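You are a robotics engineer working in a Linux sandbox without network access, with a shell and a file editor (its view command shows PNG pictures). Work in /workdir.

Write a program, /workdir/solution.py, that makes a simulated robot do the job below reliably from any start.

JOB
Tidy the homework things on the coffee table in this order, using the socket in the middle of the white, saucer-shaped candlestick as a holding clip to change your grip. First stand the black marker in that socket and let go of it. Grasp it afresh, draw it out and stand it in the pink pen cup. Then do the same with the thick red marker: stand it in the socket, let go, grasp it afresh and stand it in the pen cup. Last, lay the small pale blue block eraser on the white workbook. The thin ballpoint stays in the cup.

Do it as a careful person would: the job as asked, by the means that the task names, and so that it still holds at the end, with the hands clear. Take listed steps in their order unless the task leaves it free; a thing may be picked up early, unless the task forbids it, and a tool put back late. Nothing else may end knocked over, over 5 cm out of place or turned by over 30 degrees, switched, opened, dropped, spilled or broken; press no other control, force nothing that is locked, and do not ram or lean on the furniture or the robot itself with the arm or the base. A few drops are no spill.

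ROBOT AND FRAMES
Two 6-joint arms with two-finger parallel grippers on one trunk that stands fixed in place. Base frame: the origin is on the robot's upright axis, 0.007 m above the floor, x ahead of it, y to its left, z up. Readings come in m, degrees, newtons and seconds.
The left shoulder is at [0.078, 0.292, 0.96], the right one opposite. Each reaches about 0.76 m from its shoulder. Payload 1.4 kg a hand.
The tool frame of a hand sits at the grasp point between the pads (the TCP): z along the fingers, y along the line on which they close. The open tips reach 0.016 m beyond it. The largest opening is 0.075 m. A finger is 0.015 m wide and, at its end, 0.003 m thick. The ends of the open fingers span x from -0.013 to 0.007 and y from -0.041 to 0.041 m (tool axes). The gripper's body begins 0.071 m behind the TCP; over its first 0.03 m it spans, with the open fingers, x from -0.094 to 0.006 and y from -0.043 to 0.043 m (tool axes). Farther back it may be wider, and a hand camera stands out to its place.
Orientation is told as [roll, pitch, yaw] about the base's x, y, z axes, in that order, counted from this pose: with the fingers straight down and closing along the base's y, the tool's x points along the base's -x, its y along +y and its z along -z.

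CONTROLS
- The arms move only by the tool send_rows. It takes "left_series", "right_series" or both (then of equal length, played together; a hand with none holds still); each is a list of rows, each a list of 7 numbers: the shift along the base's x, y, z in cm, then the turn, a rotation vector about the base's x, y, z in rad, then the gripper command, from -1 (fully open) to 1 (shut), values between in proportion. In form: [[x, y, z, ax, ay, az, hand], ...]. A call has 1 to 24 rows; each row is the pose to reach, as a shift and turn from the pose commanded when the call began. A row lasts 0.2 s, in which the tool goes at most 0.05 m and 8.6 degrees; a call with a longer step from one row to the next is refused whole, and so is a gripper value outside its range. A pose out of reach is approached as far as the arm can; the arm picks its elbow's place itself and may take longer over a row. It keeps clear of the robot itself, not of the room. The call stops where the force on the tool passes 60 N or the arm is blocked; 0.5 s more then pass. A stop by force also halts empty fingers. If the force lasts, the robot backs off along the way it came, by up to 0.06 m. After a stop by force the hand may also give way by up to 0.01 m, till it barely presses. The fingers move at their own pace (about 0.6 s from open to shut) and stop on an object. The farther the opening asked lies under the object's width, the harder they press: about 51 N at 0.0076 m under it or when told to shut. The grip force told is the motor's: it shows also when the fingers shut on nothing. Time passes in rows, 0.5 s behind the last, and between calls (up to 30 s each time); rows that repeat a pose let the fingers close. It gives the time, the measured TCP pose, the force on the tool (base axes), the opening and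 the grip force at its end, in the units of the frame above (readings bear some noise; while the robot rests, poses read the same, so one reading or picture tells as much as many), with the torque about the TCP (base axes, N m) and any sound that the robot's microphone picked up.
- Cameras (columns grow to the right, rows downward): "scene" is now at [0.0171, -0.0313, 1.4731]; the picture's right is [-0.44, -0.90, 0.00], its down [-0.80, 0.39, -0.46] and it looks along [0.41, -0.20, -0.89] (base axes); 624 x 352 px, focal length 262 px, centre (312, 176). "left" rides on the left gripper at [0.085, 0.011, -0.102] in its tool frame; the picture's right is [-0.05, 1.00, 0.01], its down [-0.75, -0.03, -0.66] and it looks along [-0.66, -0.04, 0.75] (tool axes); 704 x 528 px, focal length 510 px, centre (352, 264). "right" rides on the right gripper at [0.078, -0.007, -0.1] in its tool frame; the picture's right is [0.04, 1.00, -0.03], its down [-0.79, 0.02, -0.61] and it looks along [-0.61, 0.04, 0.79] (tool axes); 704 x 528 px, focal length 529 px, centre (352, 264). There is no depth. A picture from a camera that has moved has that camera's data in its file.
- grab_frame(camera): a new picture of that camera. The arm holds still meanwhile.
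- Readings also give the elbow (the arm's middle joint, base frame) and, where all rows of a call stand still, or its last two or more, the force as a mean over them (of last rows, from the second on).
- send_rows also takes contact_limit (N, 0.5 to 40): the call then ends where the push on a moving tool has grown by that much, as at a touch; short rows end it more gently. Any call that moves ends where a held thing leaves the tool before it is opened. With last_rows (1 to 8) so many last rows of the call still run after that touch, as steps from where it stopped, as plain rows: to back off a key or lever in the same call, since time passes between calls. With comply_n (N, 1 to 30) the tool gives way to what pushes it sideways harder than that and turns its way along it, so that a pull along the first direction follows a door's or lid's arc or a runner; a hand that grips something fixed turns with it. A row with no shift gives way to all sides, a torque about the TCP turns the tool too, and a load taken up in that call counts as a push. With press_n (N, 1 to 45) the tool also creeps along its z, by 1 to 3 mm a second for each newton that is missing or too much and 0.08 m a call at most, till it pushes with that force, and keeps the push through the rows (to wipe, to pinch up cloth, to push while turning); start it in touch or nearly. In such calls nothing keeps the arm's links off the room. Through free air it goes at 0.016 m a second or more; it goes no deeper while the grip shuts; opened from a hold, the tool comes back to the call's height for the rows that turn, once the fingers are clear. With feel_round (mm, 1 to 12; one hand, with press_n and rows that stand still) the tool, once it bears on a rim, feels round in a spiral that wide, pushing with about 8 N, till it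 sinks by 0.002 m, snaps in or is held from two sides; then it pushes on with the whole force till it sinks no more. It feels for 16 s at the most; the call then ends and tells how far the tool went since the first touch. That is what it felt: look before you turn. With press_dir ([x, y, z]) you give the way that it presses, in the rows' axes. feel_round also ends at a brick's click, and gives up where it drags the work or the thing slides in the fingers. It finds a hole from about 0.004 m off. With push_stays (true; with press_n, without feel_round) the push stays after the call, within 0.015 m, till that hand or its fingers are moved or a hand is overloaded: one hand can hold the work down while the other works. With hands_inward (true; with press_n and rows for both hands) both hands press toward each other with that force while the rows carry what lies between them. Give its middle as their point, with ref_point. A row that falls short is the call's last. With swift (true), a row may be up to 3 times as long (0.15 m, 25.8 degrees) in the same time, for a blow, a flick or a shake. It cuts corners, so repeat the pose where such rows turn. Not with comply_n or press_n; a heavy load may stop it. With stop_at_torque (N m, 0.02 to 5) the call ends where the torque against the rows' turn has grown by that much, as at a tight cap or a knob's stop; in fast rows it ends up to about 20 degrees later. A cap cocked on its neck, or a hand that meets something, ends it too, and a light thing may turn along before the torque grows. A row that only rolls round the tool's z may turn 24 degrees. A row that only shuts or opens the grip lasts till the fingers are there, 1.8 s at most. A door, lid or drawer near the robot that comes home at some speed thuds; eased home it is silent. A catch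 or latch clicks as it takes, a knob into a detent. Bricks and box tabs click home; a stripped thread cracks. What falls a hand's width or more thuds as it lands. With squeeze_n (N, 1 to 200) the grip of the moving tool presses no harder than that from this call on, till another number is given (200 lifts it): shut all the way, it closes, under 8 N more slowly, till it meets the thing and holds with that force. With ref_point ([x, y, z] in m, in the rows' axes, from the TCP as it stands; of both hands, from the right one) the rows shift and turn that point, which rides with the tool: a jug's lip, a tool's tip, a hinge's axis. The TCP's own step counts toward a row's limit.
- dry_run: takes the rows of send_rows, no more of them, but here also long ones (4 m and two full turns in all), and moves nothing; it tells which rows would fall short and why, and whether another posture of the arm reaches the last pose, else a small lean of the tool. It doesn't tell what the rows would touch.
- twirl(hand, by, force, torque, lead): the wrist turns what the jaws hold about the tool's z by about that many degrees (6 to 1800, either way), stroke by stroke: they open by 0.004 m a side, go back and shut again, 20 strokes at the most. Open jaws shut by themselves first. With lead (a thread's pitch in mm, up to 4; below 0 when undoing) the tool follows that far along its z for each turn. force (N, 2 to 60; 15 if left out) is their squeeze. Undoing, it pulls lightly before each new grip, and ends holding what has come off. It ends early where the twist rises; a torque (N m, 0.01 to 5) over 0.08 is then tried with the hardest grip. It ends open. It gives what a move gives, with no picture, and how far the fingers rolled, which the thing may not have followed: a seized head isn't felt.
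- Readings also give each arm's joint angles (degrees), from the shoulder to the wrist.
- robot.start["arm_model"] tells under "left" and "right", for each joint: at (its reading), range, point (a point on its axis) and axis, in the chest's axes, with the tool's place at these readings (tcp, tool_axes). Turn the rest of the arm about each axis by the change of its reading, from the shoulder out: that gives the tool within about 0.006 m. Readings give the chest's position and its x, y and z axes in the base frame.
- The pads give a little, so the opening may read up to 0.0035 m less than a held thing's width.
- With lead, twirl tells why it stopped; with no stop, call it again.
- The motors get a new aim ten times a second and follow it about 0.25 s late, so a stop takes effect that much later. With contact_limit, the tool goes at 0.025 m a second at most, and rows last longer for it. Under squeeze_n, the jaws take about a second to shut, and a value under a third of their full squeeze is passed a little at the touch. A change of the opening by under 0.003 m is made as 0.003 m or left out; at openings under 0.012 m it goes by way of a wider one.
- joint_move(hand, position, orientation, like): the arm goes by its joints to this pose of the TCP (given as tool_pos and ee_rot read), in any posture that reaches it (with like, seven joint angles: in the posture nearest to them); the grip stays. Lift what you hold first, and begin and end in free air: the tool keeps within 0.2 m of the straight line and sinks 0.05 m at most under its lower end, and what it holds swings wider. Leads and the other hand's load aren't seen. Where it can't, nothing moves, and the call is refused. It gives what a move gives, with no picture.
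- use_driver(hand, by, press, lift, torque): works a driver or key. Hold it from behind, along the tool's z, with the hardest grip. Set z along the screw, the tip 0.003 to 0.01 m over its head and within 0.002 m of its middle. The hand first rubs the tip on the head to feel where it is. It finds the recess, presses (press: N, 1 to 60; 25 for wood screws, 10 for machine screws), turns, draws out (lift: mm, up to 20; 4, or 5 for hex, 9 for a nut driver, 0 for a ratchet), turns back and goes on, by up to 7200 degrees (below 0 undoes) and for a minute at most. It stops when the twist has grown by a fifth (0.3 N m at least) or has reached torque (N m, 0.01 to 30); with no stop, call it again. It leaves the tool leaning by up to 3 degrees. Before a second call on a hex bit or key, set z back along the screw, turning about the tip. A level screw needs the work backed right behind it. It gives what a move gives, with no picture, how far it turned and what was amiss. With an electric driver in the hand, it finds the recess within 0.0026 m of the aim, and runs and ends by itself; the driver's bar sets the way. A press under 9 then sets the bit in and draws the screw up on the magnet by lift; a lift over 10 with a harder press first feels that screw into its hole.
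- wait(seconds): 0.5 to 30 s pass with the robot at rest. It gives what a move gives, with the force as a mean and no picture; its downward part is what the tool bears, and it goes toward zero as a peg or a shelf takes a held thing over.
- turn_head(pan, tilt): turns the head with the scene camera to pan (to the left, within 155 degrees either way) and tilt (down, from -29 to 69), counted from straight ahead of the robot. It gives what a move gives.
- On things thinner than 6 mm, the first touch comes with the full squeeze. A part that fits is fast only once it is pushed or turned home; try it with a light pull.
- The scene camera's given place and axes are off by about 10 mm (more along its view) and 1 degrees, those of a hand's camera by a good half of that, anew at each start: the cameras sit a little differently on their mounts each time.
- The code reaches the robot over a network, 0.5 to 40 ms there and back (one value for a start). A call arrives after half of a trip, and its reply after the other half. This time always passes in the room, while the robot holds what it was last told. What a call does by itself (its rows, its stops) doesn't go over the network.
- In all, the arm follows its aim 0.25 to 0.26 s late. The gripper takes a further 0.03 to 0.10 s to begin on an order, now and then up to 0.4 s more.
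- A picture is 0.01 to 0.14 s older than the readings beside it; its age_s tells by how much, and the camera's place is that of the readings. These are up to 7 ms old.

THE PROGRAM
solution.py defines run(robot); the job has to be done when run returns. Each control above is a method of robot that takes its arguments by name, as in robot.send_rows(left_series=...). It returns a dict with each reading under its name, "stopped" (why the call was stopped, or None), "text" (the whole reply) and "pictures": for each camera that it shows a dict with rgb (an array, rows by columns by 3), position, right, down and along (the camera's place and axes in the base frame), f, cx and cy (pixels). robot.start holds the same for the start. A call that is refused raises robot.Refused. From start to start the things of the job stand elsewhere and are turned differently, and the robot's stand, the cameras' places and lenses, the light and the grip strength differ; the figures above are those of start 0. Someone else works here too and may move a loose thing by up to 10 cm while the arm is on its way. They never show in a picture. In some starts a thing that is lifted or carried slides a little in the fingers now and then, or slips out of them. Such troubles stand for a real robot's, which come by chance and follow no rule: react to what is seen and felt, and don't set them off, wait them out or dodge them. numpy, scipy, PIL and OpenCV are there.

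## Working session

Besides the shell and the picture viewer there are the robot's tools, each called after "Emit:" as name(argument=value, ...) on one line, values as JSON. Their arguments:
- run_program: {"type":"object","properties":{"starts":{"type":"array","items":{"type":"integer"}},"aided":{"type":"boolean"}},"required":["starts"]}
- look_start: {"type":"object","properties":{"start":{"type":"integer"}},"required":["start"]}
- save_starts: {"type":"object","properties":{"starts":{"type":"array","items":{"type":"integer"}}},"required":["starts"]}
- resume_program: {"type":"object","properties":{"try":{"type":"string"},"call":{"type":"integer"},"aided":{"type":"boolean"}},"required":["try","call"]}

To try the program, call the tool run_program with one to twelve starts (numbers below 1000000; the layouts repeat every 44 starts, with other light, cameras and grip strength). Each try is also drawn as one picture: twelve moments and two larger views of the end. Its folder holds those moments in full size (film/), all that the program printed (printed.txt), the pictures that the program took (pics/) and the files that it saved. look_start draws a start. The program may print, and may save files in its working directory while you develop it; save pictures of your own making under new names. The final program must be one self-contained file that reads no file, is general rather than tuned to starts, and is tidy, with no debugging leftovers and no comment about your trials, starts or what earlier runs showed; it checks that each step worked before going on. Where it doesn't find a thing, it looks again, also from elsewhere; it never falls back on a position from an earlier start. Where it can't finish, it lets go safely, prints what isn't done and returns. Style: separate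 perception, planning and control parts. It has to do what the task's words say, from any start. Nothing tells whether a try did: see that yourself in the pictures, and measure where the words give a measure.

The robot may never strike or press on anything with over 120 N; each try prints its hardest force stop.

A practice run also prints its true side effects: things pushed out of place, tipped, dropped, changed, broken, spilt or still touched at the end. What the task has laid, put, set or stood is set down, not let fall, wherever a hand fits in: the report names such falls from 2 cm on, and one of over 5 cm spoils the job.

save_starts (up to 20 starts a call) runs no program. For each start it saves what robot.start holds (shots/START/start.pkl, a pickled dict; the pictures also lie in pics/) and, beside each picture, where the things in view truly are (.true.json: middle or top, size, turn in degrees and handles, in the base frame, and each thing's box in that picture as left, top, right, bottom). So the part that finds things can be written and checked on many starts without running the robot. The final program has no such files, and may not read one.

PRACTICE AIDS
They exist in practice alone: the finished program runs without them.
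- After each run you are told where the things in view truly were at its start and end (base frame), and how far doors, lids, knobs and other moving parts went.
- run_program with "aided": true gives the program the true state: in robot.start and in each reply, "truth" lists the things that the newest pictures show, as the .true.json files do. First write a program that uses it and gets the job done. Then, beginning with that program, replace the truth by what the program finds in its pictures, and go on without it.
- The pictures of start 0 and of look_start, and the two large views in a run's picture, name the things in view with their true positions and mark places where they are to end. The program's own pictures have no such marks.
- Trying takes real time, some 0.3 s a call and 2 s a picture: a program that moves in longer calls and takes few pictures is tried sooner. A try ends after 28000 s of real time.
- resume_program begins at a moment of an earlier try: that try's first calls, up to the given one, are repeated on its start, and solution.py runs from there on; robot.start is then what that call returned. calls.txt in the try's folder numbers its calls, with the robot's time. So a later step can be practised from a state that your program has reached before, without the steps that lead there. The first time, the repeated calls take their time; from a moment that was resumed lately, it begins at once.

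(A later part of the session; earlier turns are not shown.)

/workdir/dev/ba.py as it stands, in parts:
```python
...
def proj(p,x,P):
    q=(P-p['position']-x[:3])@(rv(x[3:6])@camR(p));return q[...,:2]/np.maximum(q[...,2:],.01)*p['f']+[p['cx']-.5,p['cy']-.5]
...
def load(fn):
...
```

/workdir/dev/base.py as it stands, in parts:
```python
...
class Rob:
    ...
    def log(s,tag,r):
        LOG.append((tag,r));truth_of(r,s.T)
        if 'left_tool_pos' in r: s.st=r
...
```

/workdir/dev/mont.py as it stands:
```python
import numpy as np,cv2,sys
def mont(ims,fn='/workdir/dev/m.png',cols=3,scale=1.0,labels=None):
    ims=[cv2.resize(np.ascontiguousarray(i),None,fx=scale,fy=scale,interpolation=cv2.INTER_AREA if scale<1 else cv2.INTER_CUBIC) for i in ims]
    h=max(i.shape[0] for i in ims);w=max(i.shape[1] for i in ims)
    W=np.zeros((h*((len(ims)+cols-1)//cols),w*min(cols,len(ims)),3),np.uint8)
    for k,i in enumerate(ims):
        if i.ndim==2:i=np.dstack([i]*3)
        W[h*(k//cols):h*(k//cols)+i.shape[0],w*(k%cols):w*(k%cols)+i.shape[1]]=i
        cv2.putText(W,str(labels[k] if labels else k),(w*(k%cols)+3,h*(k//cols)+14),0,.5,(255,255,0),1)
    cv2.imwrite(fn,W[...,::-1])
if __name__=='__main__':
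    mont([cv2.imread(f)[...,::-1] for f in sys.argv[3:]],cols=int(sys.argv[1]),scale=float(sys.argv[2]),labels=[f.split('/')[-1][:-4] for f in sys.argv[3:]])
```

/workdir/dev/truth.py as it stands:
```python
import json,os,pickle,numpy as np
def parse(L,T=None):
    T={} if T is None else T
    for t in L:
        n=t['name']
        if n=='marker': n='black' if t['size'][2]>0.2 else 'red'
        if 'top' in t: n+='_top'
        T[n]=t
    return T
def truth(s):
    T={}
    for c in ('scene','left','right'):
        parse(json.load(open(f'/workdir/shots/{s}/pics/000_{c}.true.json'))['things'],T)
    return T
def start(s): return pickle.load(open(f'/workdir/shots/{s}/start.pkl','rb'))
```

```bash
cd /workdir; cat solution.py; cat dev/ba3.py; cat dev/feas.py
```

```text
import numpy as np
from scipy.spatial.transform import Rotation as Rot
DOWN=np.diag([-1.,1.,-1.])
def rv(v): return Rot.from_rotvec(v).as_matrix()
def rot_of(rpy): return Rot.from_euler('xyz',rpy,degrees=True).as_matrix()@DOWN
def rpy_of(R): return Rot.from_matrix(R@DOWN).as_euler('xyz',degrees=True)
def fk_model(m,q):
    p=np.array(m['tcp']);R=np.array(m['tool_axes']).T
    for j in (6,5,4,3,1,0):
        a=np.array(m['axis'][j]);a=a/np.linalg.norm(a);o=np.array(m['point'][j]);Q=rv(a*np.radians(q[j]-m['at'][j]))
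        p=o+Q@(p-o);R=Q@R
    return p+[0,0,.96],R
def ik(side,p,R):
    s=1 if side=='left' else -1
    W=p-0.044*R[:,0]-0.1663*R[:,2]-[0.06,0.3*s,0.96]
    az=np.arctan2(W[1],W[0]);u=np.array([np.cos(az),np.sin(az),0]);n=np.array([-u[1],u[0],0])
    z=R[:,2];lat=np.arcsin(np.clip(z@n,-1,1));pitch=np.arctan2(z@u,z[2])%(2*np.pi)
    r=np.hypot(W[0],W[1])-0.02-0.074*np.sin(pitch);h=W[2]-0.074*np.cos(pitch)
    d=np.hypot(r,h);a,b=0.264,0.2522
    el=np.arccos(np.clip((d*d-a*a-b*b)/(2*a*b),-1,1))
    q2=np.arctan2(r,h)-np.arctan2(b*np.sin(el),a+b*np.cos(el));q3=el+np.radians(13.76)
    y0=n-(n@z)*z;y0/=np.linalg.norm(y0);x0=np.cross(y0,z)
    roll=np.arctan2(R[:,0]@y0,R[:,0]@x0)
    return np.degrees([-s*az,q2,0,q3,pitch-q2-q3,np.pi/2+s*lat,-s*roll]),d
import pickle,time
LOG=[]
def truth_of(r,T=None):
    T={} if T is None else T
    for t in r.get('truth',[]):
        n=t['name']
        if n=='marker': n='black' if t['size'][2]>0.2 else 'red'
        if 'top' in t: n+='_top'
        T[n]=t
    return T
class Rob:
    def __init__(s,robot): s.r=robot;s.st=robot.start;s.g={'left':-1,'right':-1};s.T=truth_of(robot.start);s.log('start',robot.start)
    def log(s,tag,r):
        LOG.append((tag,r));truth_of(r,s.T)
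        if 'left_tool_pos' in r: s.st=r
    def pose(s,h): return np.array(s.st[h+'_tool_pos']),rot_of(s.st[h+'_ee_rot'])
    def shift(s,h,dp,dr=np.zeros(3),hold=0,step=0.04,**k):
        n=max(1,int(np.ceil(max(np.linalg.norm(dp)/step,np.linalg.norm(dr)/np.radians(7.5)))))
        m=int(np.ceil(n/22));n=int(np.ceil(n/m))
        for _ in range(m):
            rows=[[*(np.array(dp)/m*100*(i+1)/n),*(np.array(dr)/m*(i+1)/n),s.g[h]] for i in range(n)]
            rows=[[float(x) for x in r] for r in rows+rows[-1:]*hold]
            s.log('move',s.r.send_rows(**{h+'_series':rows},**k))
            if s.st['stopped']: print('STOP',s.st['stopped']);break
    def go(s,h,p,R,**k):
        p0,R0=s.pose(h);s.shift(h,p-p0,Rot.from_matrix(R@R0.T).as_rotvec(),**k)
        p0,R0=s.pose(h);return np.r_[(p0-p)*1000,np.degrees(Rot.from_matrix(R0@R.T).as_rotvec())]
    def pic(s,c,tag=''):
        r=s.r.grab_frame(camera=c);s.log('pic'+tag,r);return r['pictures'][c]
def ok(h,p,R):
    q,d=ik(h,p,R);return d<0.5 and abs(q[4])<82 and 10<q[5]<170 and abs(q[6])<112 and q[1]<112
def ori(az,pitch,roll): return rv([0,0,np.radians(az)])@rv([0,-np.radians(pitch),0])@DOWN@rv([0,0,np.radians(roll)])
np.set_printoptions(precision=1,suppress=True,linewidth=200)
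def fk(side,q):
    s=1 if side=='left' else -1;q=np.radians(q)
    Z=rv([0,0,-s*q[0]]);a=q[1];b=q[1]+q[3]-np.radians(13.76);c=q[1]+q[3]+q[4]
    W=Z@[.02+.264*np.sin(a)+.2522*np.sin(b)+.074*np.sin(c),0,.264*np.cos(a)+.2522*np.cos(b)+.074*np.cos(c)]+[.06,.3*s,.96]
    R=Z@rv([0,c,0])@rv([-s*(q[5]-np.pi/2),0,0])@rv([0,0,-s*q[6]])
    return W+.044*R[:,0]+.1663*R[:,2],R
def jgo(r,h,p,R):
    p0,R0=r.pose(h);q0=ik(h,p0,R0)[0];q1=ik(h,p,R)[0]
    for n in range(1,99):
        P=[fk(h,q0+(q1-q0)*i/n) for i in range(n+1)]
        if all(np.linalg.norm(a[0]-b[0])<.04 and Rot.from_matrix(a[1]@b[1].T).magnitude()<np.radians(8) for a,b in zip(P,P[1:])):break
    for i in range(0,n,24):
        rows=[[float(x) for x in[*((a-P[i][0])*100),*Rot.from_matrix(b@P[i][1].T).as_rotvec(),r.g[h]]] for a,b in P[i+1:i+25]]
        r.log('move',r.r.send_rows(**{h+'_series':rows}))
    p0,R0=r.pose(h);return np.r_[(p0-p)*1000,np.degrees(Rot.from_matrix(R0@R.T).as_rotvec())]
def run(robot):
    r=Rob(robot)
    try:
        Rr=ori(90,45,0)
        print(ik('right',np.array([0.42,-0.1,0.8]),Rr));print(jgo(r,'right',np.array([0.42,-0.1,0.8]),Rr))
        for az,g in((0,-1),(90,-1),(90,.6),(-85,-1)):
            r.g['left']=g;jgo(r,'left',np.array([0.42,0.22,0.66]),ori(az,0,0));r.pic('right')
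        jgo(r,'right',np.array([0.3,-0.5,0.78]),ori(-40,10,0))
        jgo(r,'left',*fk('left',[0,70,0,70,-30,90,0]))
        for q1 in(0,25,40,50,58):
            jgo(r,'left',*fk('left',[q1,90,0,50,-45,90,0]))
            for q2 in np.arange(98,117.1,3):
                jgo(r,'left',*fk('left',[q1,q2,0,146-q2,-50,90,0]))
                ex=[l for l in r.st['text'].split('\n') if 'lean' in l or 'reach' in l]
                print(r.st['left_joint angles'][:4],r.st['left_contact_force'],ex)
                if ex:break
            jgo(r,'left',*fk('left',[q1,90,0,50,-45,90,0]))
    finally: pickle.dump(LOG,open('log.pkl','wb'))
from ba2 import *
for s in(0,2,16,23):
    V,z0=pickle.load(open(f'v_{s}.pkl','rb'));V=[v for v in V if v['c']=='left'];n=len(V)
    import truth as tr
    T=tr.truth(s);zt=T['coffee table']['foot_top_z'][1];LM=tablepts(T);C=np.array(T['white candlestick_top']['top'])
    def und(p,u,z):
        c=[p['cx']-.5,p['cy']-.5];d=(u-c)/p['f'];return c+d*p['f']*(1+z[16]+z[17]*(d**2).sum(1,keepdims=True))
    def vres(z,k):
        v=V[k];e=z[40+6*k:46+6*k];x=campose(v,z[:14],e);v['x']=x;lm=LM+np.c_[z[18:40].reshape(-1,2),np.zeros(11)]
        a=(proj(v['p'],x,lm[v['O'][:,1]])-und(v['p'],v['S'][v['O'][:,0]],z)).ravel()
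        b=(np.linalg.norm(back(v['p'],x,und(v['p'],v['E'],z),zt+z[15])[:,:2]-C[:2],axis=1)-z[14])*1100 if len(v['E']) else np.zeros(0)
        return np.r_[a*3,b*1.5,e/.003]
    def res(z): return np.concatenate([vres(z,k) for k in range(n)]+[z[:14]/np.r_[[.05]*6,[.01]*3,[.015]*3,.1,.1],z[18:40]/.01,z[16:18]/.05])
    z=np.r_[z0[:14],z0[28:30],0,0,z0[30:52],np.zeros(6*n)]
    for it in range(8):
        r=res(z);J=np.zeros((len(r),len(z)));a=0
        for j in range(40): J[:,j]=(res(z+1e-6*np.eye(len(z))[j])-r)/1e-6
        for k in range(n):
            r0=vres(z,k)
            for j in range(40+6*k,46+6*k): J[a:a+len(r0),j]=(vres(z+1e-6*np.eye(len(z))[j],k)-r0)/1e-6
            a+=len(r0)
        w=1/np.sqrt(1+(r/2)**2);H=(J*w[:,None]).T@(J*w[:,None]);z=z-np.linalg.solve(H,J.T@(r*w*w))
    sd=np.sqrt(np.diag(np.linalg.inv(H)));res(z)
    print(s,'dq',np.degrees(z[:6]),'mount',z[6:9]*1000,sd[6:9]*1000,np.degrees(z[9:12]),'sag',np.degrees(z[12:14]),'saucer',z[14:16]*1000,'f,k %',z[16:18]*100,sd[16:18]*100,'med',np.median(abs(r)).round(2))
    print('  e sd (0.1deg)',np.degrees(z[40:].reshape(-1,6).std(0))*10)
    pickle.dump((V,z),open(f'w_{s}.pkl','wb'))
from base import *
import truth as tr,itertools
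def dot(a,b): return (a*b).sum(-1)
def unit(a): return a/np.linalg.norm(a,axis=-1,keepdims=True)
def margin(side,p,R):
    s=1 if side=='left' else -1
    x,z=R[...,0],R[...,2]
    W=p-0.044*x-0.1663*z-[0.06,0.3*s,0.96]
    az=np.arctan2(W[...,1],W[...,0]);u=np.stack([np.cos(az),np.sin(az),0*az],-1);n=np.stack([-np.sin(az),np.cos(az),0*az],-1)
    lat=np.arcsin(np.clip(dot(z,n),-1,1));pitch=np.arctan2(dot(z,u),z[...,2])%(2*np.pi)
    r=np.hypot(W[...,0],W[...,1])-0.02-0.074*np.sin(pitch);h=W[...,2]-0.074*np.cos(pitch)
    d=np.hypot(r,h);a,b=0.264,0.2522
    el=np.arccos(np.clip((d*d-a*a-b*b)/(2*a*b),-1,1))
    q2=np.arctan2(r,h)-np.arctan2(b*np.sin(el),a+b*np.cos(el));q3=el+np.radians(13.76)
    y0=unit(n-dot(n,z)[...,None]*z);roll=np.arctan2(dot(x,y0),dot(x,np.cross(y0,z)))
    q1=np.degrees(-s*az);D=np.degrees
    ex=.06+np.cos(az)*(.02+a*np.sin(q2));ez=.96+a*np.cos(q2);wx=.06+np.cos(az)*(.02+r);wz=.96+h
    cl=np.min([np.hypot(np.maximum(ex+(wx-ex)*t-.16,0),np.maximum(abs(ez+(wz-ez)*t-.88)-.013,0))-.028-.012*t for t in np.linspace(0,1,8)],0)
    return np.min([(.5162-d)*1000,(np.interp(q1,[48,55,60,65,70],[118,109,105,103,99])-D(q2))*4,(88-abs(D(pitch-q2-q3)))*3,(75-abs(D(lat)))*3,(118-abs(D(roll)))*2,(139-D(q3))*4,cl*1000],0)
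def frame(d,e,a):
    """d: marker down dir, e: perpendicular approach dir, a signed"""
    a=np.radians(a);z=np.cos(a)*d+abs(np.sin(a))*e;x=np.sign(a)*(-abs(np.sin(a))*d+np.cos(a)*e)
    return np.stack([x,np.cross(z,x),z],-1)
Z=np.array([0,0,1.])
if __name__=='__main__':
  for s in range(44):
    T=tr.truth(s);zt=T['coffee table']['foot_top_z'][1];C=np.array(T['white candlestick_top']['top']);out=''
    for name in('black','red'):
        t=T[name];yaw=np.radians(t['yaw']+90);d0=np.array([np.cos(yaw),np.sin(yaw),0]);Ln=t['size'][2];res={}
        for side,flip,sg in itertools.product(('left','right'),(1,-1),(1,)):
          best=(-99,)
          for a,L in itertools.product(range(45,91,5),np.arange(.08,Ln-.034,.01)):
            d=d0*flip;p=t['centre']+d*(Ln/2-L)+[0,0,.008];m1=max(margin(side,p,frame(d,rv(d*np.radians(b))@-Z,a*sg)) for b in(-B,0,B)) if (B:=8) else 0
            psi=np.radians(np.arange(0,360,5));e=np.c_[np.cos(psi),np.sin(psi),0*psi]
            rad=unit((C-[.06,.3 if side=='left' else -.3,0])*[1,1,0]);m2=-99
            for tl in(0,4):
                Q=rv(np.cross(rad,Z)*np.radians(tl));m=margin(side,C+Q@Z*(L+.004),Q@frame(-Z,e,a*sg))
                cup=np.array(T['pen cup']['centre']);m=np.where(e@unit((cup-C)*[1,1,0])<-.6,-99,m)
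                m2=max(m2,m.max())
            best=max(best,(round(min(m1,m2)),a,round(L*100)))
          if best[0]>-5: out+=f' {name[0]}:{side[0]}{"U" if flip>0 else "D"}{best}'.replace(', ',',')
    print(s,out)
```

View /workdir/start0/pics/000_scene.png

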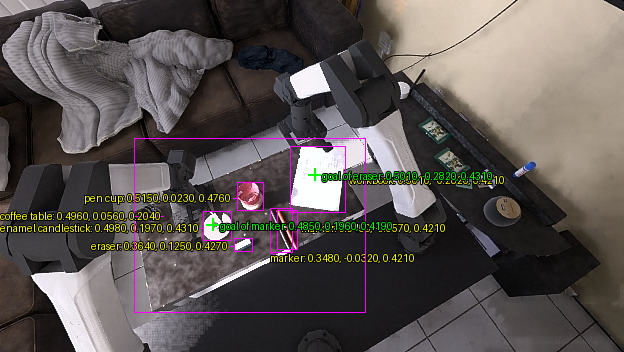

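```bash
cd /workdir/dev; cat ba.py ba2.py; python3 -c "
import pickle
from mont import *
ims=[]
for s in (0,2,16,23):
    V,z=pickle.load(open(f'w_{s}.pkl','rb'))
    print(len(V))
    ims+=[V[k]['p']['rgb'] for k in (1,7,12)]
mont(ims,cols=3,scale=.75)
"
```

```text
import pickle,sys,itertools,cv2
from base import *
from scipy.optimize import least_squares
from scipy.sparse import lil_matrix
A=np.linspace(0,2*np.pi,48,endpoint=False)
def ring(r,z,x=0,y=0): return np.c_[x+r*np.cos(A),y+r*np.sin(A),np.full(len(A),z)]
def shape(n,t,T):
    R=(Rot.from_euler('z',t['yaw'],degrees=True)*Rot.from_euler('x',t.get('tilt',0),degrees=True)).as_matrix()
    s=np.array(t['size'])/2
    if n in('workbook','eraser'): P=np.array(list(itertools.product((-1,1),repeat=3)))*s
    elif n in('red','black'): P=np.r_[ring(.0075,-s[2]),ring(.0055,s[2]),ring(.008,s[2]-.045)]
    elif n=='enamel candlestick': P=np.r_[ring(.0505,-.005,-.0125),[[.0645,0,.004]]]
    else: return None
    return P@R.T+t['centre']
def camR(p): return np.array([p['right'],p['down'],p['along']]).T
def proj(p,x,P):
    q=(P-p['position']-x[:3])@(rv(x[3:6])@camR(p));return q[...,:2]/np.maximum(q[...,2:],.01)*p['f']+[p['cx']-.5,p['cy']-.5]
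def back(p,x,uv,z):
    d=np.c_[(uv-[p['cx']-.5,p['cy']-.5])/p['f'],np.ones(len(uv))]@(rv(x[3:6])@camR(p)).T;c=p['position']+x[:3]
    return c+d*((z-c[2])/d[:,2:])
def boxres(v,x):
    r=[];p=v['p']
    for P,b in v['B']:
        u=proj(p,x,P)+.5;e=np.r_[u.min(0),u.max(0)]
        cut=[not 0<b[k]<(704,528)[k%2] for k in range(4)]
        ex=[u[u[:,0].argmin()],u[u[:,1].argmin()],u[u[:,0].argmax()],u[u[:,1].argmax()]]
        for k in range(4):
            if not cut[k]: r.append(e[k]-b[k] if 0<ex[k][0]<704 and 0<ex[k][1]<528 else 3)
    return np.array(r)
def specks(rgb):
    g=cv2.GaussianBlur(rgb.astype(np.float32).mean(2),(0,0),.7);bg=cv2.morphologyEx(g,cv2.MORPH_OPEN,np.ones((25,25)))
    n,l,st,c=cv2.connectedComponentsWithStats(((g-bg>60)&(g>1.7*bg)).astype(np.uint8));o=[]
    for i in range(1,n):
        x,y,w,h,a=st[i]
        if 3<=a<400 and max(w,h)<2.2*min(w,h) and a>.55*w*h and x>2 and y>2 and x+w<702 and y+h<420: o.append(c[i])
    return np.array(o).reshape(-1,2)
def load(fn):
    L=pickle.load(open(fn,'rb'));V=[];T={}
    for tag,r in L:
        truth_of(r,T)
        if 'left_tool_pos' in r: st=r
        for c,p in r.get('pictures',{}).items():
            if c=='scene' or tag=='start': continue
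            B=[(shape(n,t,T),t['box']) for n,t in truth_of(r).items() if 'box' in t and shape(n,t,T) is not None]
            V.append(dict(c=c,p=p,B=B,tag=tag,st=st,S=specks(p['rgb'])))
    return V,T
if __name__=='__main__':
    V,T=load(sys.argv[1]);zt=T['coffee table']['foot_top_z'][1]
    for v in V:
        x=np.zeros(6)
        for fs in(20,5,1.5): x=least_squares(lambda x:np.r_[boxres(v,x),x[:3]/.015,x[3:]/.08],x,loss='cauchy',f_scale=fs,x_scale=.01).x
        v['x']=x;v['n']=(abs(boxres(v,x))<2).sum()
    for tol in(.006,.012,.008,.004):
        pts=[(i,j,w[:2]) for i,v in enumerate(V) if len(v['S']) for j,w in enumerate(back(v['p'],v['x'],v['S'],zt)) if abs(w[0]-T['coffee table']['centre'][0])<.2 and abs(w[1]-T['coffee table']['centre'][1])<.43]
        W=np.array([p[2] for p in pts]);free=np.ones(len(W),bool);LM=[];obs=[]
        while True:
            D=(np.linalg.norm(W[:,None]-W,axis=2)<tol)&free&free[:,None];k=D.sum(1).argmax()
            if D[k].sum()<4:break
            obs+=[(pts[m][0],pts[m][1],len(LM)) for m in np.where(D[k])[0]];LM.append(np.median(W[D[k]],0));free&=np.linalg.norm(W-LM[-1],axis=1)>.02
        n=len(V);O=[[(j,l) for i,j,l in obs if i==k] for k in range(n)]
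        def vres(k,z):
            v=V[k];x=z[6*k:6*k+6];lm=z[6*n:].reshape(-1,2)
            return np.r_[.7*boxres(v,x),x[:3]/.02,x[3:]/.1,np.ravel([2*(proj(v['p'],x,np.r_[lm[l],zt])-v['S'][j]) for j,l in O[k]])]
        z=np.r_[np.ravel([v['x'] for v in V]),np.ravel(LM)];ln=[len(vres(k,z)) for k in range(n)];J=lil_matrix((sum(ln),len(z)));a=0
        for k in range(n): J[a:a+ln[k],6*k:6*k+6]=1;J[a:a+ln[k],6*n:]=1;a+=ln[k]
        for fs in(6,1.5): z=least_squares(lambda z:np.concatenate([vres(k,z) for k in range(n)]),z,jac_sparsity=J,loss='cauchy',f_scale=fs,x_scale='jac',max_nfev=25).x
        for k,v in enumerate(V): v['x']=z[6*k:6*k+6]
    print(z[6*n:].reshape(-1,2)*1000)
    for k,v in enumerate(V):
        x=v['x'];c=v['c'];o=np.array(v['st'][c+'_tool_pos'])-v['p']['position'];R=rot_of(v['st'][c+'_ee_rot']);r=vres(k,z);v['good']=(abs(r)<1.5).sum()-6;v['ns']=len(O[k])
        dt=x[:3]+rv(x[3:])@o-o
        print(k,c[0],v['tag'][3:],'tcp',dt*1000,'rot',np.degrees(x[3:]),'tool',R.T@dt*1000,R.T@np.degrees(x[3:]),v['good'],len(r)-6,len(O[k]),np.delete(v['st'][c+'_joint angles'],2).astype(int))
    pickle.dump(V,open(sys.argv[2],'wb'))
from ba import *
SP0=np.array([[407,108.7],[583.7,159.5],[604.5,219.6],[456.3,274.7],[450.4,.2],[532.1,394.3],[369.7,79.2],[593.9,305.5],[558.5,20.9],[400.4,-108.5],[312.4,240]])/1000
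def tablepts(T):
    t=T['coffee table'];L=(SP0-[.496,.056])@rv([0,0,np.radians(-91)])[:2,:2]/.897*t['size'][0]
    return np.c_[L@rv([0,0,np.radians(t['yaw'])])[:2,:2].T+t['centre'][:2],np.full(len(L),t['foot_top_z'][1])]
def saucer_edges(v,C):
    p=v['p'];g=cv2.GaussianBlur(p['rgb'].astype(np.float32).min(2),(0,0),.7);u=proj(p,v['x'],ring(.056,C[2]+.008,C[0],C[1]));c=u.mean(0);o=[]
    s=np.arange(-9,9.01,.25)
    for a in u:
        n=(a-c)/np.linalg.norm(a-c);P=(a+s[:,None]*n).astype(np.float32)
        if P.min()<1 or P[:,0].max()>702 or P[:,1].max()>420: continue
        f=cv2.remap(g,P[None,:,0],P[None,:,1],cv2.INTER_LINEAR)[0];d=f[:-6]-f[6:];k=d.argmax()
        if d[k]>35 and 0<k<len(d)-1: o.append(a+s[k+3]*n)
    return np.array(o).reshape(-1,2)
def solve(fn):
    V,T=load(fn);zt=T['coffee table']['foot_top_z'][1];LM=tablepts(T);C=np.array(T['white candlestick_top']['top']);V=[v for v in V if v['tag'] in('pic','picclose')];K=[]
    for v in V:
        u=proj(v['p'],np.zeros(6),LM);best=[]
        if not len(v['S']): continue
        for s in v['S']:
            for a in u:
                if np.linalg.norm(s-a)<60:
                    D=np.linalg.norm((u+s-a)[:,None]-v['S'],axis=2);m=[(D[l].argmin(),l) for l in range(len(u)) if D[l].min()<6+.06*np.linalg.norm(u[l]-a)]
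                    if len(m)>len(best):best=m
        if len(best)<3: continue
        v['O']=np.array(best);v['x']=least_squares(lambda x:np.r_[(proj(v['p'],x,LM[v['O'][:,1]])-v['S'][v['O'][:,0]]).ravel()/2,x[:3]/.01,x[3:]/.05],np.zeros(6),loss='soft_l1',x_scale=.01).x
        v['E']=saucer_edges(v,C);K.append(v)
    return K,LM,C,zt
def campose(v,th,e=np.zeros(6)):
    c=v['c'];st=v['st'];p0=np.array(st[c+'_tool_pos']);R0=rot_of(st[c+'_ee_rot']);q=ik(c,p0,R0)[0]
    co=R0.T@(v['p']['position']-p0)+th[6:9];Rc=rv(th[9:12])@R0.T@camR(v['p'])
    dq=np.insert(th[:6]+e,2,0)
    r=np.hypot(p0[0]-.06,abs(p0[1]-(.3 if c=='left' else -.3)));dq[1]+=th[12]*(r-.4);dq[3]+=th[13]*(r-.264*np.sin(np.radians(q[1]))-.2)
    p,R=fk(c,q+np.degrees(dq));return np.r_[p+R@co-v['p']['position'],Rot.from_matrix(R@Rc@camR(v['p']).T).as_rotvec()]
if __name__=='__main__':
  for fn in sys.argv[1:]:
    V,LM,C,zt=solve(fn);n=len(V);print(fn,n)
    def res(z,sig,per=False):
        r=[z[:14]/np.r_[[.05]*6,[.006]*3,[.015]*3,.1,.1],z[14:28]/np.r_[[.05]*6,[.006]*3,[.015]*3,.1,.1],z[30:52]/.003];lm=LM+np.c_[z[30:52].reshape(-1,2),np.zeros(11)];o=[]
        for k,v in enumerate(V):
            e=z[52+6*k:58+6*k] if sig else np.zeros(6);x=campose(v,z[:14] if v['c']=='left' else z[14:28],e);v['x']=x
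            a=(proj(v['p'],x,lm[v['O'][:,1]])-v['S'][v['O'][:,0]]).ravel()
            b=(np.linalg.norm(back(v['p'],x,v['E'],zt+z[29])[:,:2]-C[:2],axis=1)-z[28])*1100 if len(v['E']) else np.zeros(0)
            w=2 if sig else .4
            o.append(np.median(abs(a)));r+=[a*w,b*w*.5]+([e/sig] if sig else [])
        return o if per else np.concatenate(r)
    z=np.zeros(52);z[28:30]=.056,.013
    z=least_squares(res,z,args=(0,),loss='soft_l1',x_scale=.01,max_nfev=30).x
    print(' px',np.array(res(z,0,True)))
    for a in(z[:14],z[14:28]): print(' dq',np.degrees(a[:6]),'mount',a[6:9]*1000,np.degrees(a[9:12]),'sag',np.degrees(a[12:14]))
    print(' saucer',z[28:30]*1000)
    pickle.dump((V,z),open('v_'+fn.split('start')[1].split('/')[0]+'.pkl','wb'))
24
26
23
20
```

View /workdir/dev/m.png

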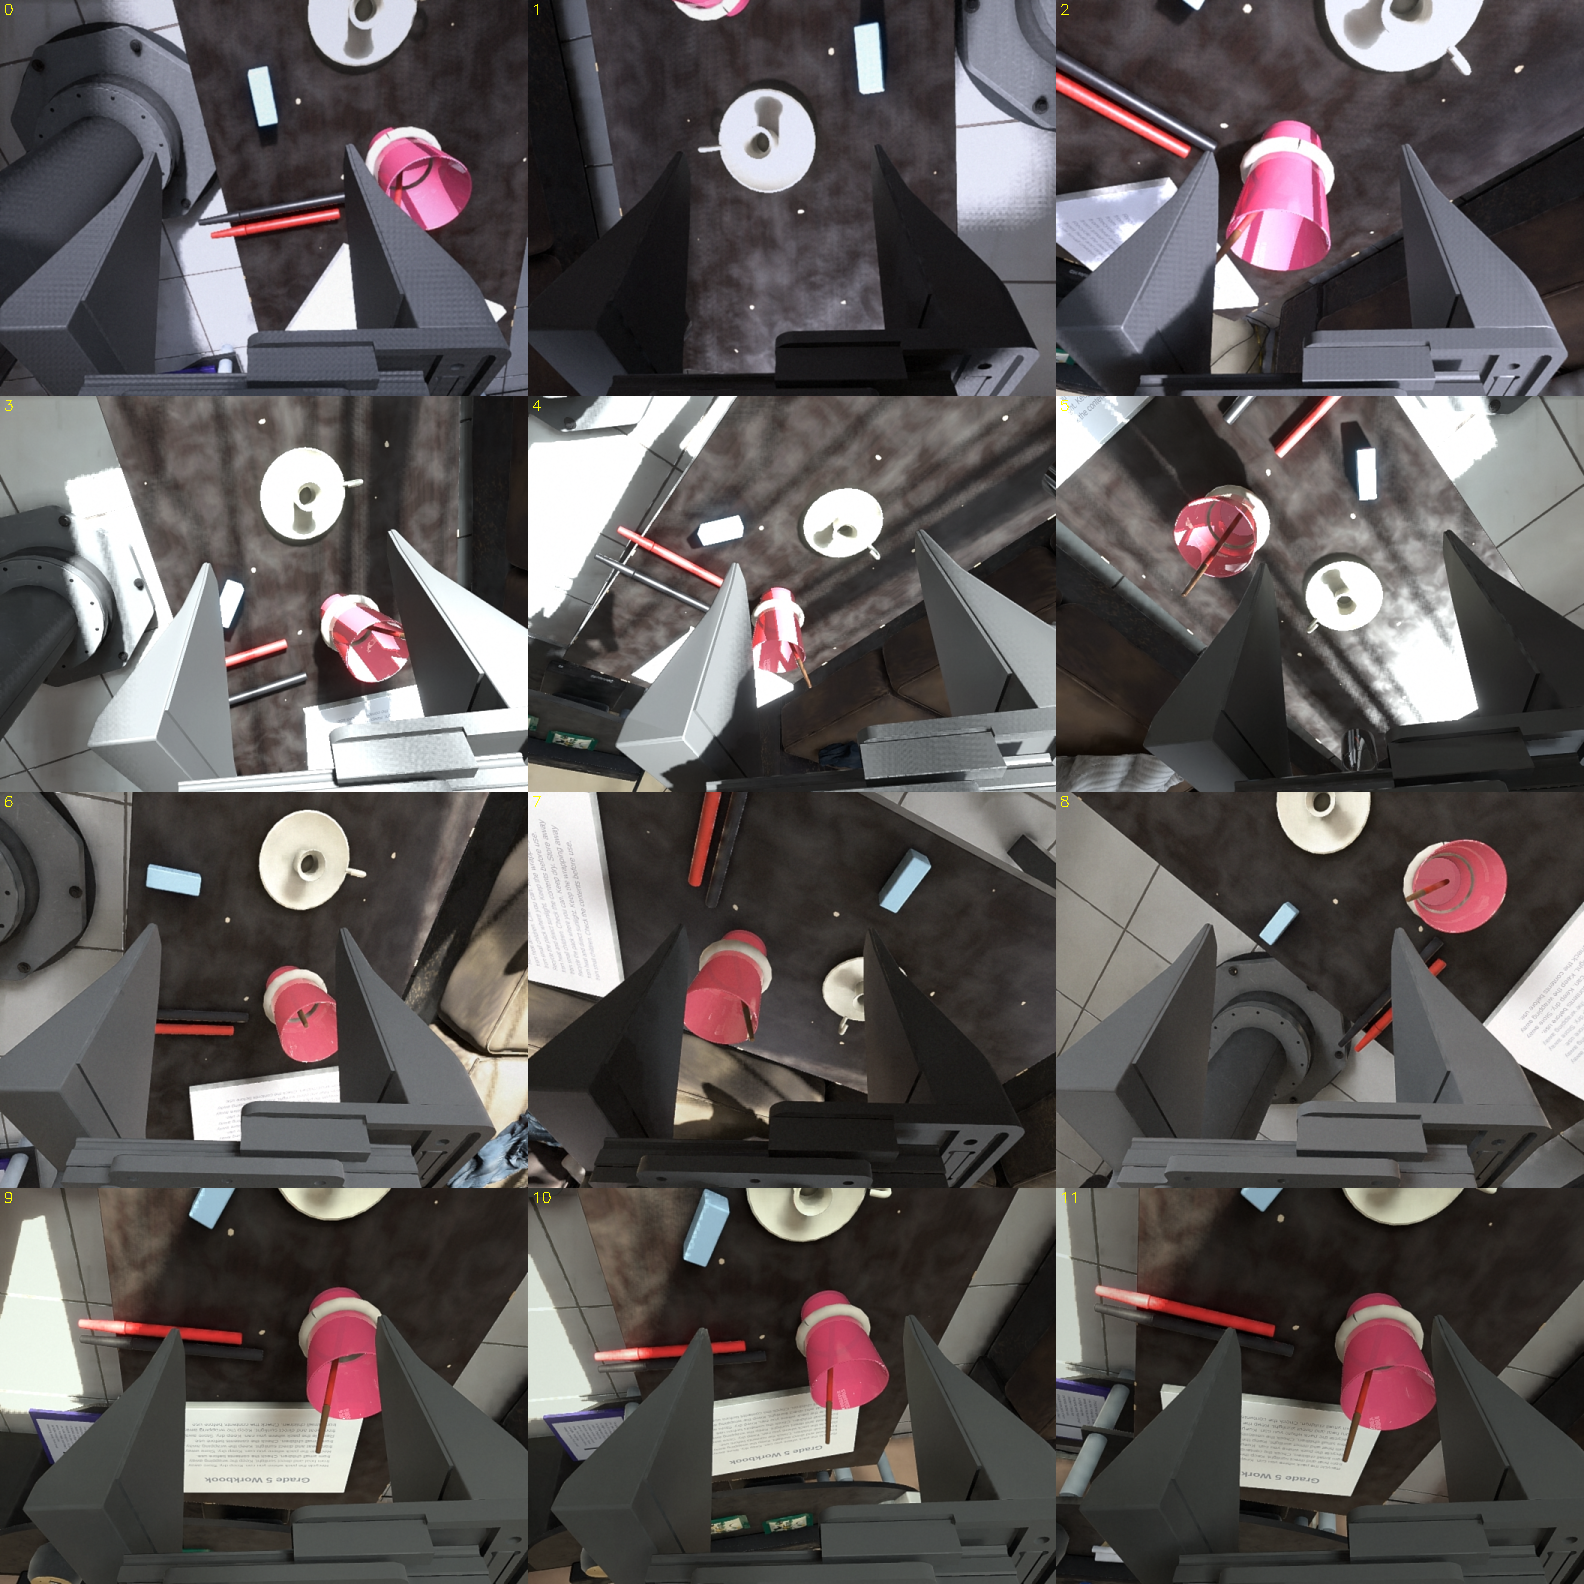

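```bash
cd /workdir/dev; python3 -c "
from truth import *
np.set_printoptions(precision=4,suppress=True,linewidth=200)
S={}
for s in list(range(46))+[57,88,101]:
    T=truth(s)
    for k,t in T.items():
        if 'size' in t: S.setdefault(k,[]).append(t['size'])
    st=start(s); S.setdefault('chest',[]).append(st['chest position']); S.setdefault('lp',[]).append(st['left_tool_pos']+st['left_ee_rot']); S.setdefault('rp',[]).append(st['right_tool_pos']+st['right_ee_rot']); S.setdefault('head',[]).append(st['head pan, tilt']+[st['pictures']['scene']['f']])
for k,v in S.items(): print(k,len(v),np.min(v,0),np.max(v,0))
for s in range(44):
    T=truth(s);f=lambda k:'(%.2f %.2f %d)'%(*T[k]['centre'][:2],T[k]['yaw']) if k in T else '-'
    print(s,'tab',f('coffee table'),'sock',f('enamel candlestick'),'cup',f('pen cup'),'B',f('black'),'R',f('red'),'E',f('eraser'),'W',f('workbook'))
print(truth(0))
"; ls ../runs/*; cat ../runs/008*/calls.txt | head -5
```

```text
black 49 [0.015 0.015 0.215] [0.015 0.015 0.215]
white candlestick_top 49 [0.022 0.022] [0.022 0.022]
red 49 [0.015 0.015 0.185] [0.015 0.015 0.185]
eraser 48 [0.02  0.056 0.024] [0.024 0.065 0.028]
workbook 49 [0.297 0.21  0.014] [0.297 0.21  0.014]
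ballpoint pen 45 [0.008 0.008 0.175] [0.008 0.008 0.175]
pen cup 49 [0.086 0.084 0.125] [0.086 0.084 0.125]
enamel candlestick 49 [0.129 0.101 0.035] [0.129 0.101 0.035]
coffee table 49 [0.888 0.422 0.416] [0.959 0.456 0.45 ]
chest 49 [-0.0002 -0.0002  0.9598] [0.0003 0.0002 0.9602]
lp 49 [ 0.2709 -0.0347  0.6468 -0.9    -1.3    -0.7   ] [0.4562 0.3743 0.7752 0.7    0.3    0.3   ]
rp 49 [ 0.3006 -0.4678  0.6411 -0.8    -0.8    -0.1   ] [0.4633 0.0101 0.7728 0.7    0.4    0.7   ]
head 49 [-66.5  57.7 210.1] [ 25.2  68.8 289.9]
pen cup_top 6 [0.043 0.043] [0.043 0.043]
glass 21 [0.064 0.062 0.13 ] [0.064 0.062 0.13 ]
0 tab (0.50 0.06 -91) sock (0.50 0.20 1) cup (0.52 0.02 114) B (0.35 -0.03 -89) R (0.34 -0.06 -89) E (0.36 0.12 -179) W (0.50 -0.28 -35)
1 tab (0.44 -0.04 -86) sock (0.43 0.10 16) cup (0.43 -0.07 -11) B (0.29 -0.15 -84) R (0.28 -0.12 -84) E (0.32 0.05 -20) W (0.54 -0.41 17)
2 tab (0.57 0.00 -93) sock (0.58 0.14 -2) cup (0.58 -0.05 -74) B (0.40 -0.13 -92) R (0.40 -0.06 -92) E (0.42 0.03 142) W (0.61 -0.33 170)
3 tab (0.46 -0.15 -95) sock (0.47 -0.02 114) cup (0.48 -0.15 -137) B (0.30 -0.23 -94) R (0.29 -0.21 -94) E (0.34 -0.13 -115) W (0.40 -0.48 -14)
4 tab (0.53 0.04 -89) sock (0.53 0.18 3) cup (0.55 0.02 -87) B (0.39 -0.06 -87) R (0.38 -0.08 -87) E (0.35 0.01 151) W (0.56 -0.26 170)
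5 tab (0.47 0.15 -89) sock (0.47 0.29 2) cup (0.48 0.14 -88) B (0.33 0.06 -88) R (0.32 0.04 -88) E (0.35 0.24 -16) W (0.49 -0.19 -149)
6 tab (0.48 0.11 -91) sock (0.48 0.25 0) cup (0.51 0.08 -39) B (0.32 -0.03 -90) R (0.31 0.04 -90) E (0.39 0.08 -73) W (0.58 -0.27 173)
7 tab (0.40 0.00 -93) sock (0.41 0.14 -2) cup (0.41 -0.04 -82) B (0.25 -0.08 -92) R (0.24 -0.10 -92) E - W (0.42 -0.36 -8)
8 tab (0.56 0.01 -91) sock (0.56 0.15 1) cup (0.58 -0.03 -88) B (0.41 -0.08 -89) R (0.41 -0.10 -89) E (0.43 0.06 -45) W (0.57 -0.33 39)
9 tab (0.48 0.10 -85) sock (0.47 0.24 6) cup (0.50 0.08 -84) B (0.34 -0.01 -84) R (0.33 0.01 -84) E (0.33 0.09 -158) W (0.56 -0.25 161)
10 tab (0.58 -0.03 -98) sock (0.60 0.11 -7) cup (0.61 -0.08 108) B (0.42 -0.10 -97) R (0.41 -0.08 -97) E (0.40 0.09 129) W (0.57 -0.34 -177)
11 tab (0.43 0.24 -87) sock (0.43 0.38 4) cup (0.45 0.22 -86) B (0.29 0.14 -86) R (0.27 0.16 -86) E (0.35 0.26 112) W (0.47 -0.07 -172)
12 tab (0.47 0.07 -85) sock (0.46 0.21 6) cup (0.47 0.04 73) B (0.33 -0.03 -84) R (0.33 -0.06 -84) E (0.27 0.14 57) W (0.59 -0.27 -15)
13 tab (0.39 -0.11 85) sock (0.37 -0.24 -132) cup (0.39 -0.08 128) B (0.56 0.02 87) R (0.56 -0.05 87) E (0.57 -0.20 5) W (0.38 0.27 6)
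14 tab (0.53 0.05 -98) sock (0.55 0.19 -6) cup (0.54 0.02 129) B (0.37 -0.02 -96) R (0.36 0.00 -96) E (0.42 0.16 -81) W (0.60 -0.21 94)
15 tab (0.47 0.19 -96) sock (0.49 0.33 -5) cup (0.48 0.17 -95) B (0.32 0.12 -95) R (0.31 0.10 -95) E (0.32 0.30 179) W (0.53 -0.05 -89)
16 tab (0.57 0.02 -92) sock (0.57 0.16 0) cup (0.58 -0.02 44) B (0.42 -0.07 -90) R (0.41 -0.09 -90) E (0.41 0.12 87) W (0.61 -0.29 -171)
17 tab (0.43 -0.04 -95) sock (0.44 0.10 -4) cup (0.44 -0.03 72) B (0.27 -0.11 -94) R (0.27 -0.14 -94) E (0.29 -0.01 -13) W (0.47 -0.36 18)
18 tab (0.55 0.04 -92) sock (0.56 0.17 0) cup (0.55 0.01 -127) B (0.40 -0.06 -90) R (0.39 -0.03 -90) E (0.35 0.04 -177) W (0.66 -0.33 -85)
19 tab (0.45 0.15 -91) sock (0.45 0.29 1) cup (0.46 0.13 -89) B (0.28 0.01 -89) R (0.28 0.08 -89) E (0.27 0.14 -25) W (0.41 -0.17 -159)
20 tab (0.55 0.10 -91) sock (0.55 0.23 1) cup (0.56 0.06 -1) B (0.39 -0.04 -89) R (0.38 0.02 -89) E (0.46 0.14 123) W (0.58 -0.21 -165)
21 tab (0.43 0.10 -98) sock (0.45 0.23 -6) cup (0.44 0.07 -96) B (0.27 0.03 -96) R (0.26 0.00 -96) E (0.31 0.12 -30) W (0.38 -0.23 80)
22 tab (0.51 0.12 -87) sock (0.51 0.26 4) cup (0.54 0.09 82) B (0.37 0.01 -86) R (0.35 0.04 -86) E (0.37 0.20 -180) W (0.55 -0.23 33)
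23 tab (0.46 -0.17 -92) sock (0.47 -0.03 0) cup (0.49 -0.19 146) B (0.31 -0.26 -90) R (0.30 -0.24 -90) E (0.35 -0.07 -26) W (0.43 -0.45 -173)
24 tab (0.56 0.06 -91) sock (0.56 0.20 1) cup (0.58 0.05 -33) B (0.40 -0.08 -89) R (0.39 -0.01 -89) E (0.37 0.14 81) W (0.59 -0.27 -172)
25 tab (0.47 0.07 -92) sock (0.48 0.21 0) cup (0.49 0.05 -90) B (0.32 -0.02 -90) R (0.31 0.00 -90) E (0.34 0.16 106) W (0.49 -0.25 -97)
26 tab (0.53 0.02 -95) sock (0.54 0.16 -3) cup (0.56 -0.02 77) B (0.38 -0.06 -93) R (0.37 -0.08 -93) E (0.33 0.03 154) W (0.59 -0.34 -95)
27 tab (0.43 -0.04 -93) sock (0.44 0.10 -2) cup (0.45 -0.08 -131) B (0.27 -0.17 -92) R (0.26 -0.10 -92) E (0.28 0.03 145) W (0.41 -0.35 -159)
28 tab (0.54 0.06 -92) sock (0.54 0.20 0) cup (0.55 0.04 -137) B (0.39 -0.03 -90) R (0.37 -0.00 -90) E (0.35 0.04 18) W (0.56 -0.25 -171)
29 tab (0.43 0.02 -88) sock (0.43 0.16 4) cup (0.45 -0.03 74) B (0.28 -0.13 -86) R (0.27 -0.06 -86) E (0.30 -0.01 172) W (0.43 -0.33 136)
30 tab (0.48 0.17 -96) sock (0.50 0.30 -5) cup (0.49 0.14 -95) B (0.30 0.04 -95) R (0.30 0.11 -95) E (0.32 0.20 -143) W (0.56 -0.12 90)
31 tab (0.51 -0.02 -94) sock (0.52 0.12 -2) cup (0.52 -0.05 -120) B (0.36 -0.10 -92) R (0.35 -0.08 -92) E (0.41 0.06 -69) W (0.51 -0.37 157)
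32 tab (0.39 -0.02 92) sock (0.40 -0.16 -176) cup (0.36 -0.02 -159) B (0.54 0.08 94) R (0.55 0.06 94) E (0.57 -0.08 132) W (0.35 0.33 -175)
33 tab (0.45 -0.38 -132) sock (0.54 -0.27 -41) cup (0.46 -0.41 38) B (0.27 -0.34 -131) R (0.28 -0.32 -131) E (0.36 -0.18 -147) W (0.31 -0.67 -125)
34 tab (0.41 0.09 -98) sock (0.43 0.23 -7) cup (0.42 0.07 -97) B (0.25 0.02 -97) R (0.25 -0.00 -97) E (0.32 0.21 125) W (0.50 -0.22 70)
35 tab (0.56 0.10 -98) sock (0.58 0.24 -6) cup (0.58 0.05 73) B (0.39 0.03 -96) R (0.38 0.05 -96) E (0.38 0.21 -52) W (0.55 -0.26 -3)
36 tab (0.47 0.20 -88) sock (0.47 0.34 3) cup (0.48 0.18 -87) B (0.32 0.10 -87) R (0.31 0.13 -87) E (0.33 0.17 97) W (0.55 -0.10 4)
37 tab (0.56 0.04 -98) sock (0.58 0.18 -7) cup (0.57 -0.01 99) B (0.38 -0.08 -97) R (0.38 -0.01 -97) E (0.39 0.12 43) W (0.52 -0.24 173)
38 tab (0.42 0.27 -87) sock (0.42 0.41 5) cup (0.44 0.25 -85) B (0.27 0.12 -85) R (0.26 0.19 -85) E (0.30 0.33 116) W (0.55 0.03 -76)
39 tab (0.59 0.02 -91) sock (0.59 0.16 0) cup (0.60 0.00 -90) B (0.44 -0.07 -90) R (0.44 -0.09 -90) E (0.42 0.01 -19) W (0.61 -0.32 -95)
40 tab (0.43 0.07 -96) sock (0.44 0.21 -4) cup (0.44 0.05 -94) B (0.27 -0.01 -94) R (0.27 -0.03 -94) E (0.33 0.05 -88) W (0.40 -0.29 1)
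41 tab (0.62 0.08 -89) sock (0.61 0.22 3) cup (0.62 0.04 140) B (0.46 -0.07 -87) R (0.45 0.00 -87) E (0.46 0.08 103) W (0.65 -0.26 146)
42 tab (0.44 -0.09 -96) sock (0.45 0.05 -4) cup (0.45 -0.11 -59) B (0.26 -0.21 -94) R (0.26 -0.14 -94) E (0.37 -0.10 -52) W (0.48 -0.45 -35)
43 tab (0.46 0.06 -90) sock (0.46 0.20 2) cup (0.48 0.01 24) B (0.30 -0.09 -88) R (0.29 -0.02 -88) E (0.29 0.16 58) W (0.54 -0.29 -74)
{'black': {'name': 'marker', 'centre': [0.348, -0.032, 0.421], 'size': [0.015, 0.015, 0.215], 'yaw': -89.0, 'tilt': 90, 'foot_top_z': [0.413, 0.429], 'box': [570, 0, 591, 12]}, 'white candlestick_top': {'name': 'white candlestick', 'top': [0.485, 0.196, 0.419], 'size': [0.022, 0.022], 'yaw': 1.0}, 'red': {'name': 'marker', 'centre': [0.345, -0.057, 0.421], 'size': [0.015, 0.015, 0.185], 'yaw': -89.0, 'tilt': 90, 'foot_top_z': [0.413, 0.429]}, 'eraser': {'name': 'eraser', 'centre': [0.364, 0.125, 0.427], 'size': [0.023, 0.062, 0.027], 'yaw': -179.0, 'tilt': 0, 'foot_top_z': [0.414, 0.441]}, 'workbook': {'name': 'workbook', 'centre': [0.501, -0.282, 0.421], 'size': [0.297, 0.21, 0.014], 'yaw': -35.0, 'tilt': 0, 'foot_top_z': [0.414, 0.428], 'box': [44, 0, 464, 230]}, 'ballpoint pen': {'name': 'ballpoint pen', 'centre': [0.497, 0.015, 0.5], 'size': [0.008, 0.008, 0.175], 'yaw': 113.0, 'tilt': 22, 'foot_top_z': [0.418, 0.583], 'box': [662, 101, 704, 113]}, 'pen cup': {'name': 'pen cup', 'centre': [0.515, 0.023, 0.476], 'size': [0.086, 0.084, 0.125], 'yaw': 114.0, 'tilt': 0, 'foot_top_z': [0.414, 0.539], 'box': [573, 49, 704, 207]}, 'enamel candlestick': {'name': 'enamel candlestick', 'centre': [0.498, 0.197, 0.431], 'size': [0.129, 0.101, 0.035], 'yaw': 1.0, 'tilt': 0, 'foot_top_z': [0.414, 0.448]}, 'coffee table': {'name': 'coffee table', 'centre': [0.496, 0.056, 0.204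], 'size': [0.897, 0.426, 0.42], 'yaw': -91.0, 'tilt': 0, 'foot_top_z': [-0.007, 0.414], 'box': [134, 0, 704, 273]}}
../runs/004_start7:
pics

../runs/005_start0:
calls.txt
film
film.png
log.pkl
pics
printed.txt
solution.py

../runs/006_start16:
calls.txt
film
film.png
log.pkl
pics
printed.txt
solution.py

../runs/006_start2:
calls.txt
film
film.png
log.pkl
pics
printed.txt
solution.py

../runs/006_start23:
calls.txt
film
film.png
log.pkl
pics
printed.txt
solution.py

../runs/007_start0:
calls.txt
film
film.png
log.pkl
pics
printed.txt
solution.py

../runs/008_start0:
calls.txt
film
film.png
log.pkl
pics
printed.txt
solution.py
1 3.2 s send_rows
2 4.3 s send_rows
3 4.3 s grab_frame
4 7.2 s send_rows
5 7.2 s grab_frame
```

```bash
cd /workdir; df -h . | tail -1; du -sh runs/*; ls runs/006_start2/pics | head -12; cd dev; python3 -c "
import pickle,cv2,numpy as np,glob
L=pickle.load(open('../runs/006_start2/log.pkl','rb'))
P=[(t,c,p) for t,r in L for c,p in r.get('pictures',{}).items()]
F=sorted(glob.glob('../runs/006_start2/pics/*.png'));print(len(P),len(F))
print(F[:6],[(t,c) for t,c,p in P[:6]])
print(np.abs(cv2.imread(F[-1])[...,::-1].astype(int)-P[-1][2]['rgb']).max(), P[-1][2].keys())
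print(L[2][1]['text'])
from ba import *
from mont import *
import truth as tr
ims=[]
for s in (0,16,23):
    V,z=pickle.load(open(f'w_{s}.pkl','rb'));T=tr.truth(s)
    for name,R in (('red',.11),('pen cup',.085),('enamel candlestick',.07)):
        c=np.array(T[name]['centre']);o=[]
        for v in V:
            u=proj(v['p'],v['x'],c[None])[0];d=np.linalg.norm(c-v['p']['position']);r=R/d*v['p']['f']
            if .7*r<u[0]<704-.7*r and .4*r<u[1]<230:o.append((d,u,r,v))
        d,u,r,v=min(o,key=lambda a:a[0]);k=250/r
        ims.append(cv2.warpAffine(v['p']['rgb'],np.array([[k,0,250-k*u[0]],[0,k,250-k*u[1]]]),(500,500),flags=cv2.INTER_CUBIC))
mont(ims,cols=3)
"
```

```text
/dev/vda        252G  2.3G   79G   3% /
1.2M	runs/004_start7
114M	runs/005_start0
75M	runs/006_start16
72M	runs/006_start2
73M	runs/006_start23
5.9M	runs/007_start0
15M	runs/008_start0
000_left.json
000_left.png
000_right.json
000_right.png
000_scene.json
000_scene.png
005_scene.json
005_scene.png
007_left.json
007_left.png
010_left.json
010_left.png
44 44
['../runs/006_start2/pics/000_left.png', '../runs/006_start2/pics/000_right.png', '../runs/006_start2/pics/000_scene.png', '../runs/006_start2/pics/005_scene.png', '../runs/006_start2/pics/007_left.png', '../runs/006_start2/pics/010_left.png'] [('start', 'scene'), ('start', 'right'), ('start', 'left'), ('pic', 'scene'), ('pic', 'left'), ('pic', 'left')]
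0 dict_keys(['position', 'right', 'down', 'along', 'f', 'cx', 'cy', 'age_s', 'rgb'])
t: 5.1
left_tool_pos: [0.2997, 0.4999, 0.7785]
left_ee_rot: [0.3, -9.5, 40.1]
left_contact_force: [5.1, 3.8, -1.9]
left_ft_torque: [-0.02, 0.07, 0.03]
left_gripper_width: 0.075
left_grip_force: 0.1
left_joint angles: [-39.7, 25.7, 0.0, 122.1, 22.8, 90.4, 0.4]
left_elbow: [0.163, 0.386, 1.1979]
right_tool_pos: [0.3003, -0.5001, 0.7772]
right_ee_rot: [0.0, -9.9, -40.0]
right_contact_force: [2.0, -0.2, -2.1]
right_ft_torque: [-0.02, -0.05, -0.03]
right_gripper_width: 0.075
right_grip_force: 0.1
right_joint angles: [-39.7, 25.7, 0.0, 122.5, 21.9, 90.1, 0.3]
right_elbow: [0.1631, -0.386, 1.1982]
left joints allow a turn about the tool's z of: [120.0, -120.0]
chest position: [-0.0, -0.0001, 0.9601]
chest axes: [[1.0, 0.0, 0.0], [0.0, 1.0, 0.0], [0.0, 0.0, 1.0]]
head pan, tilt: [1.6, 58.8]
```

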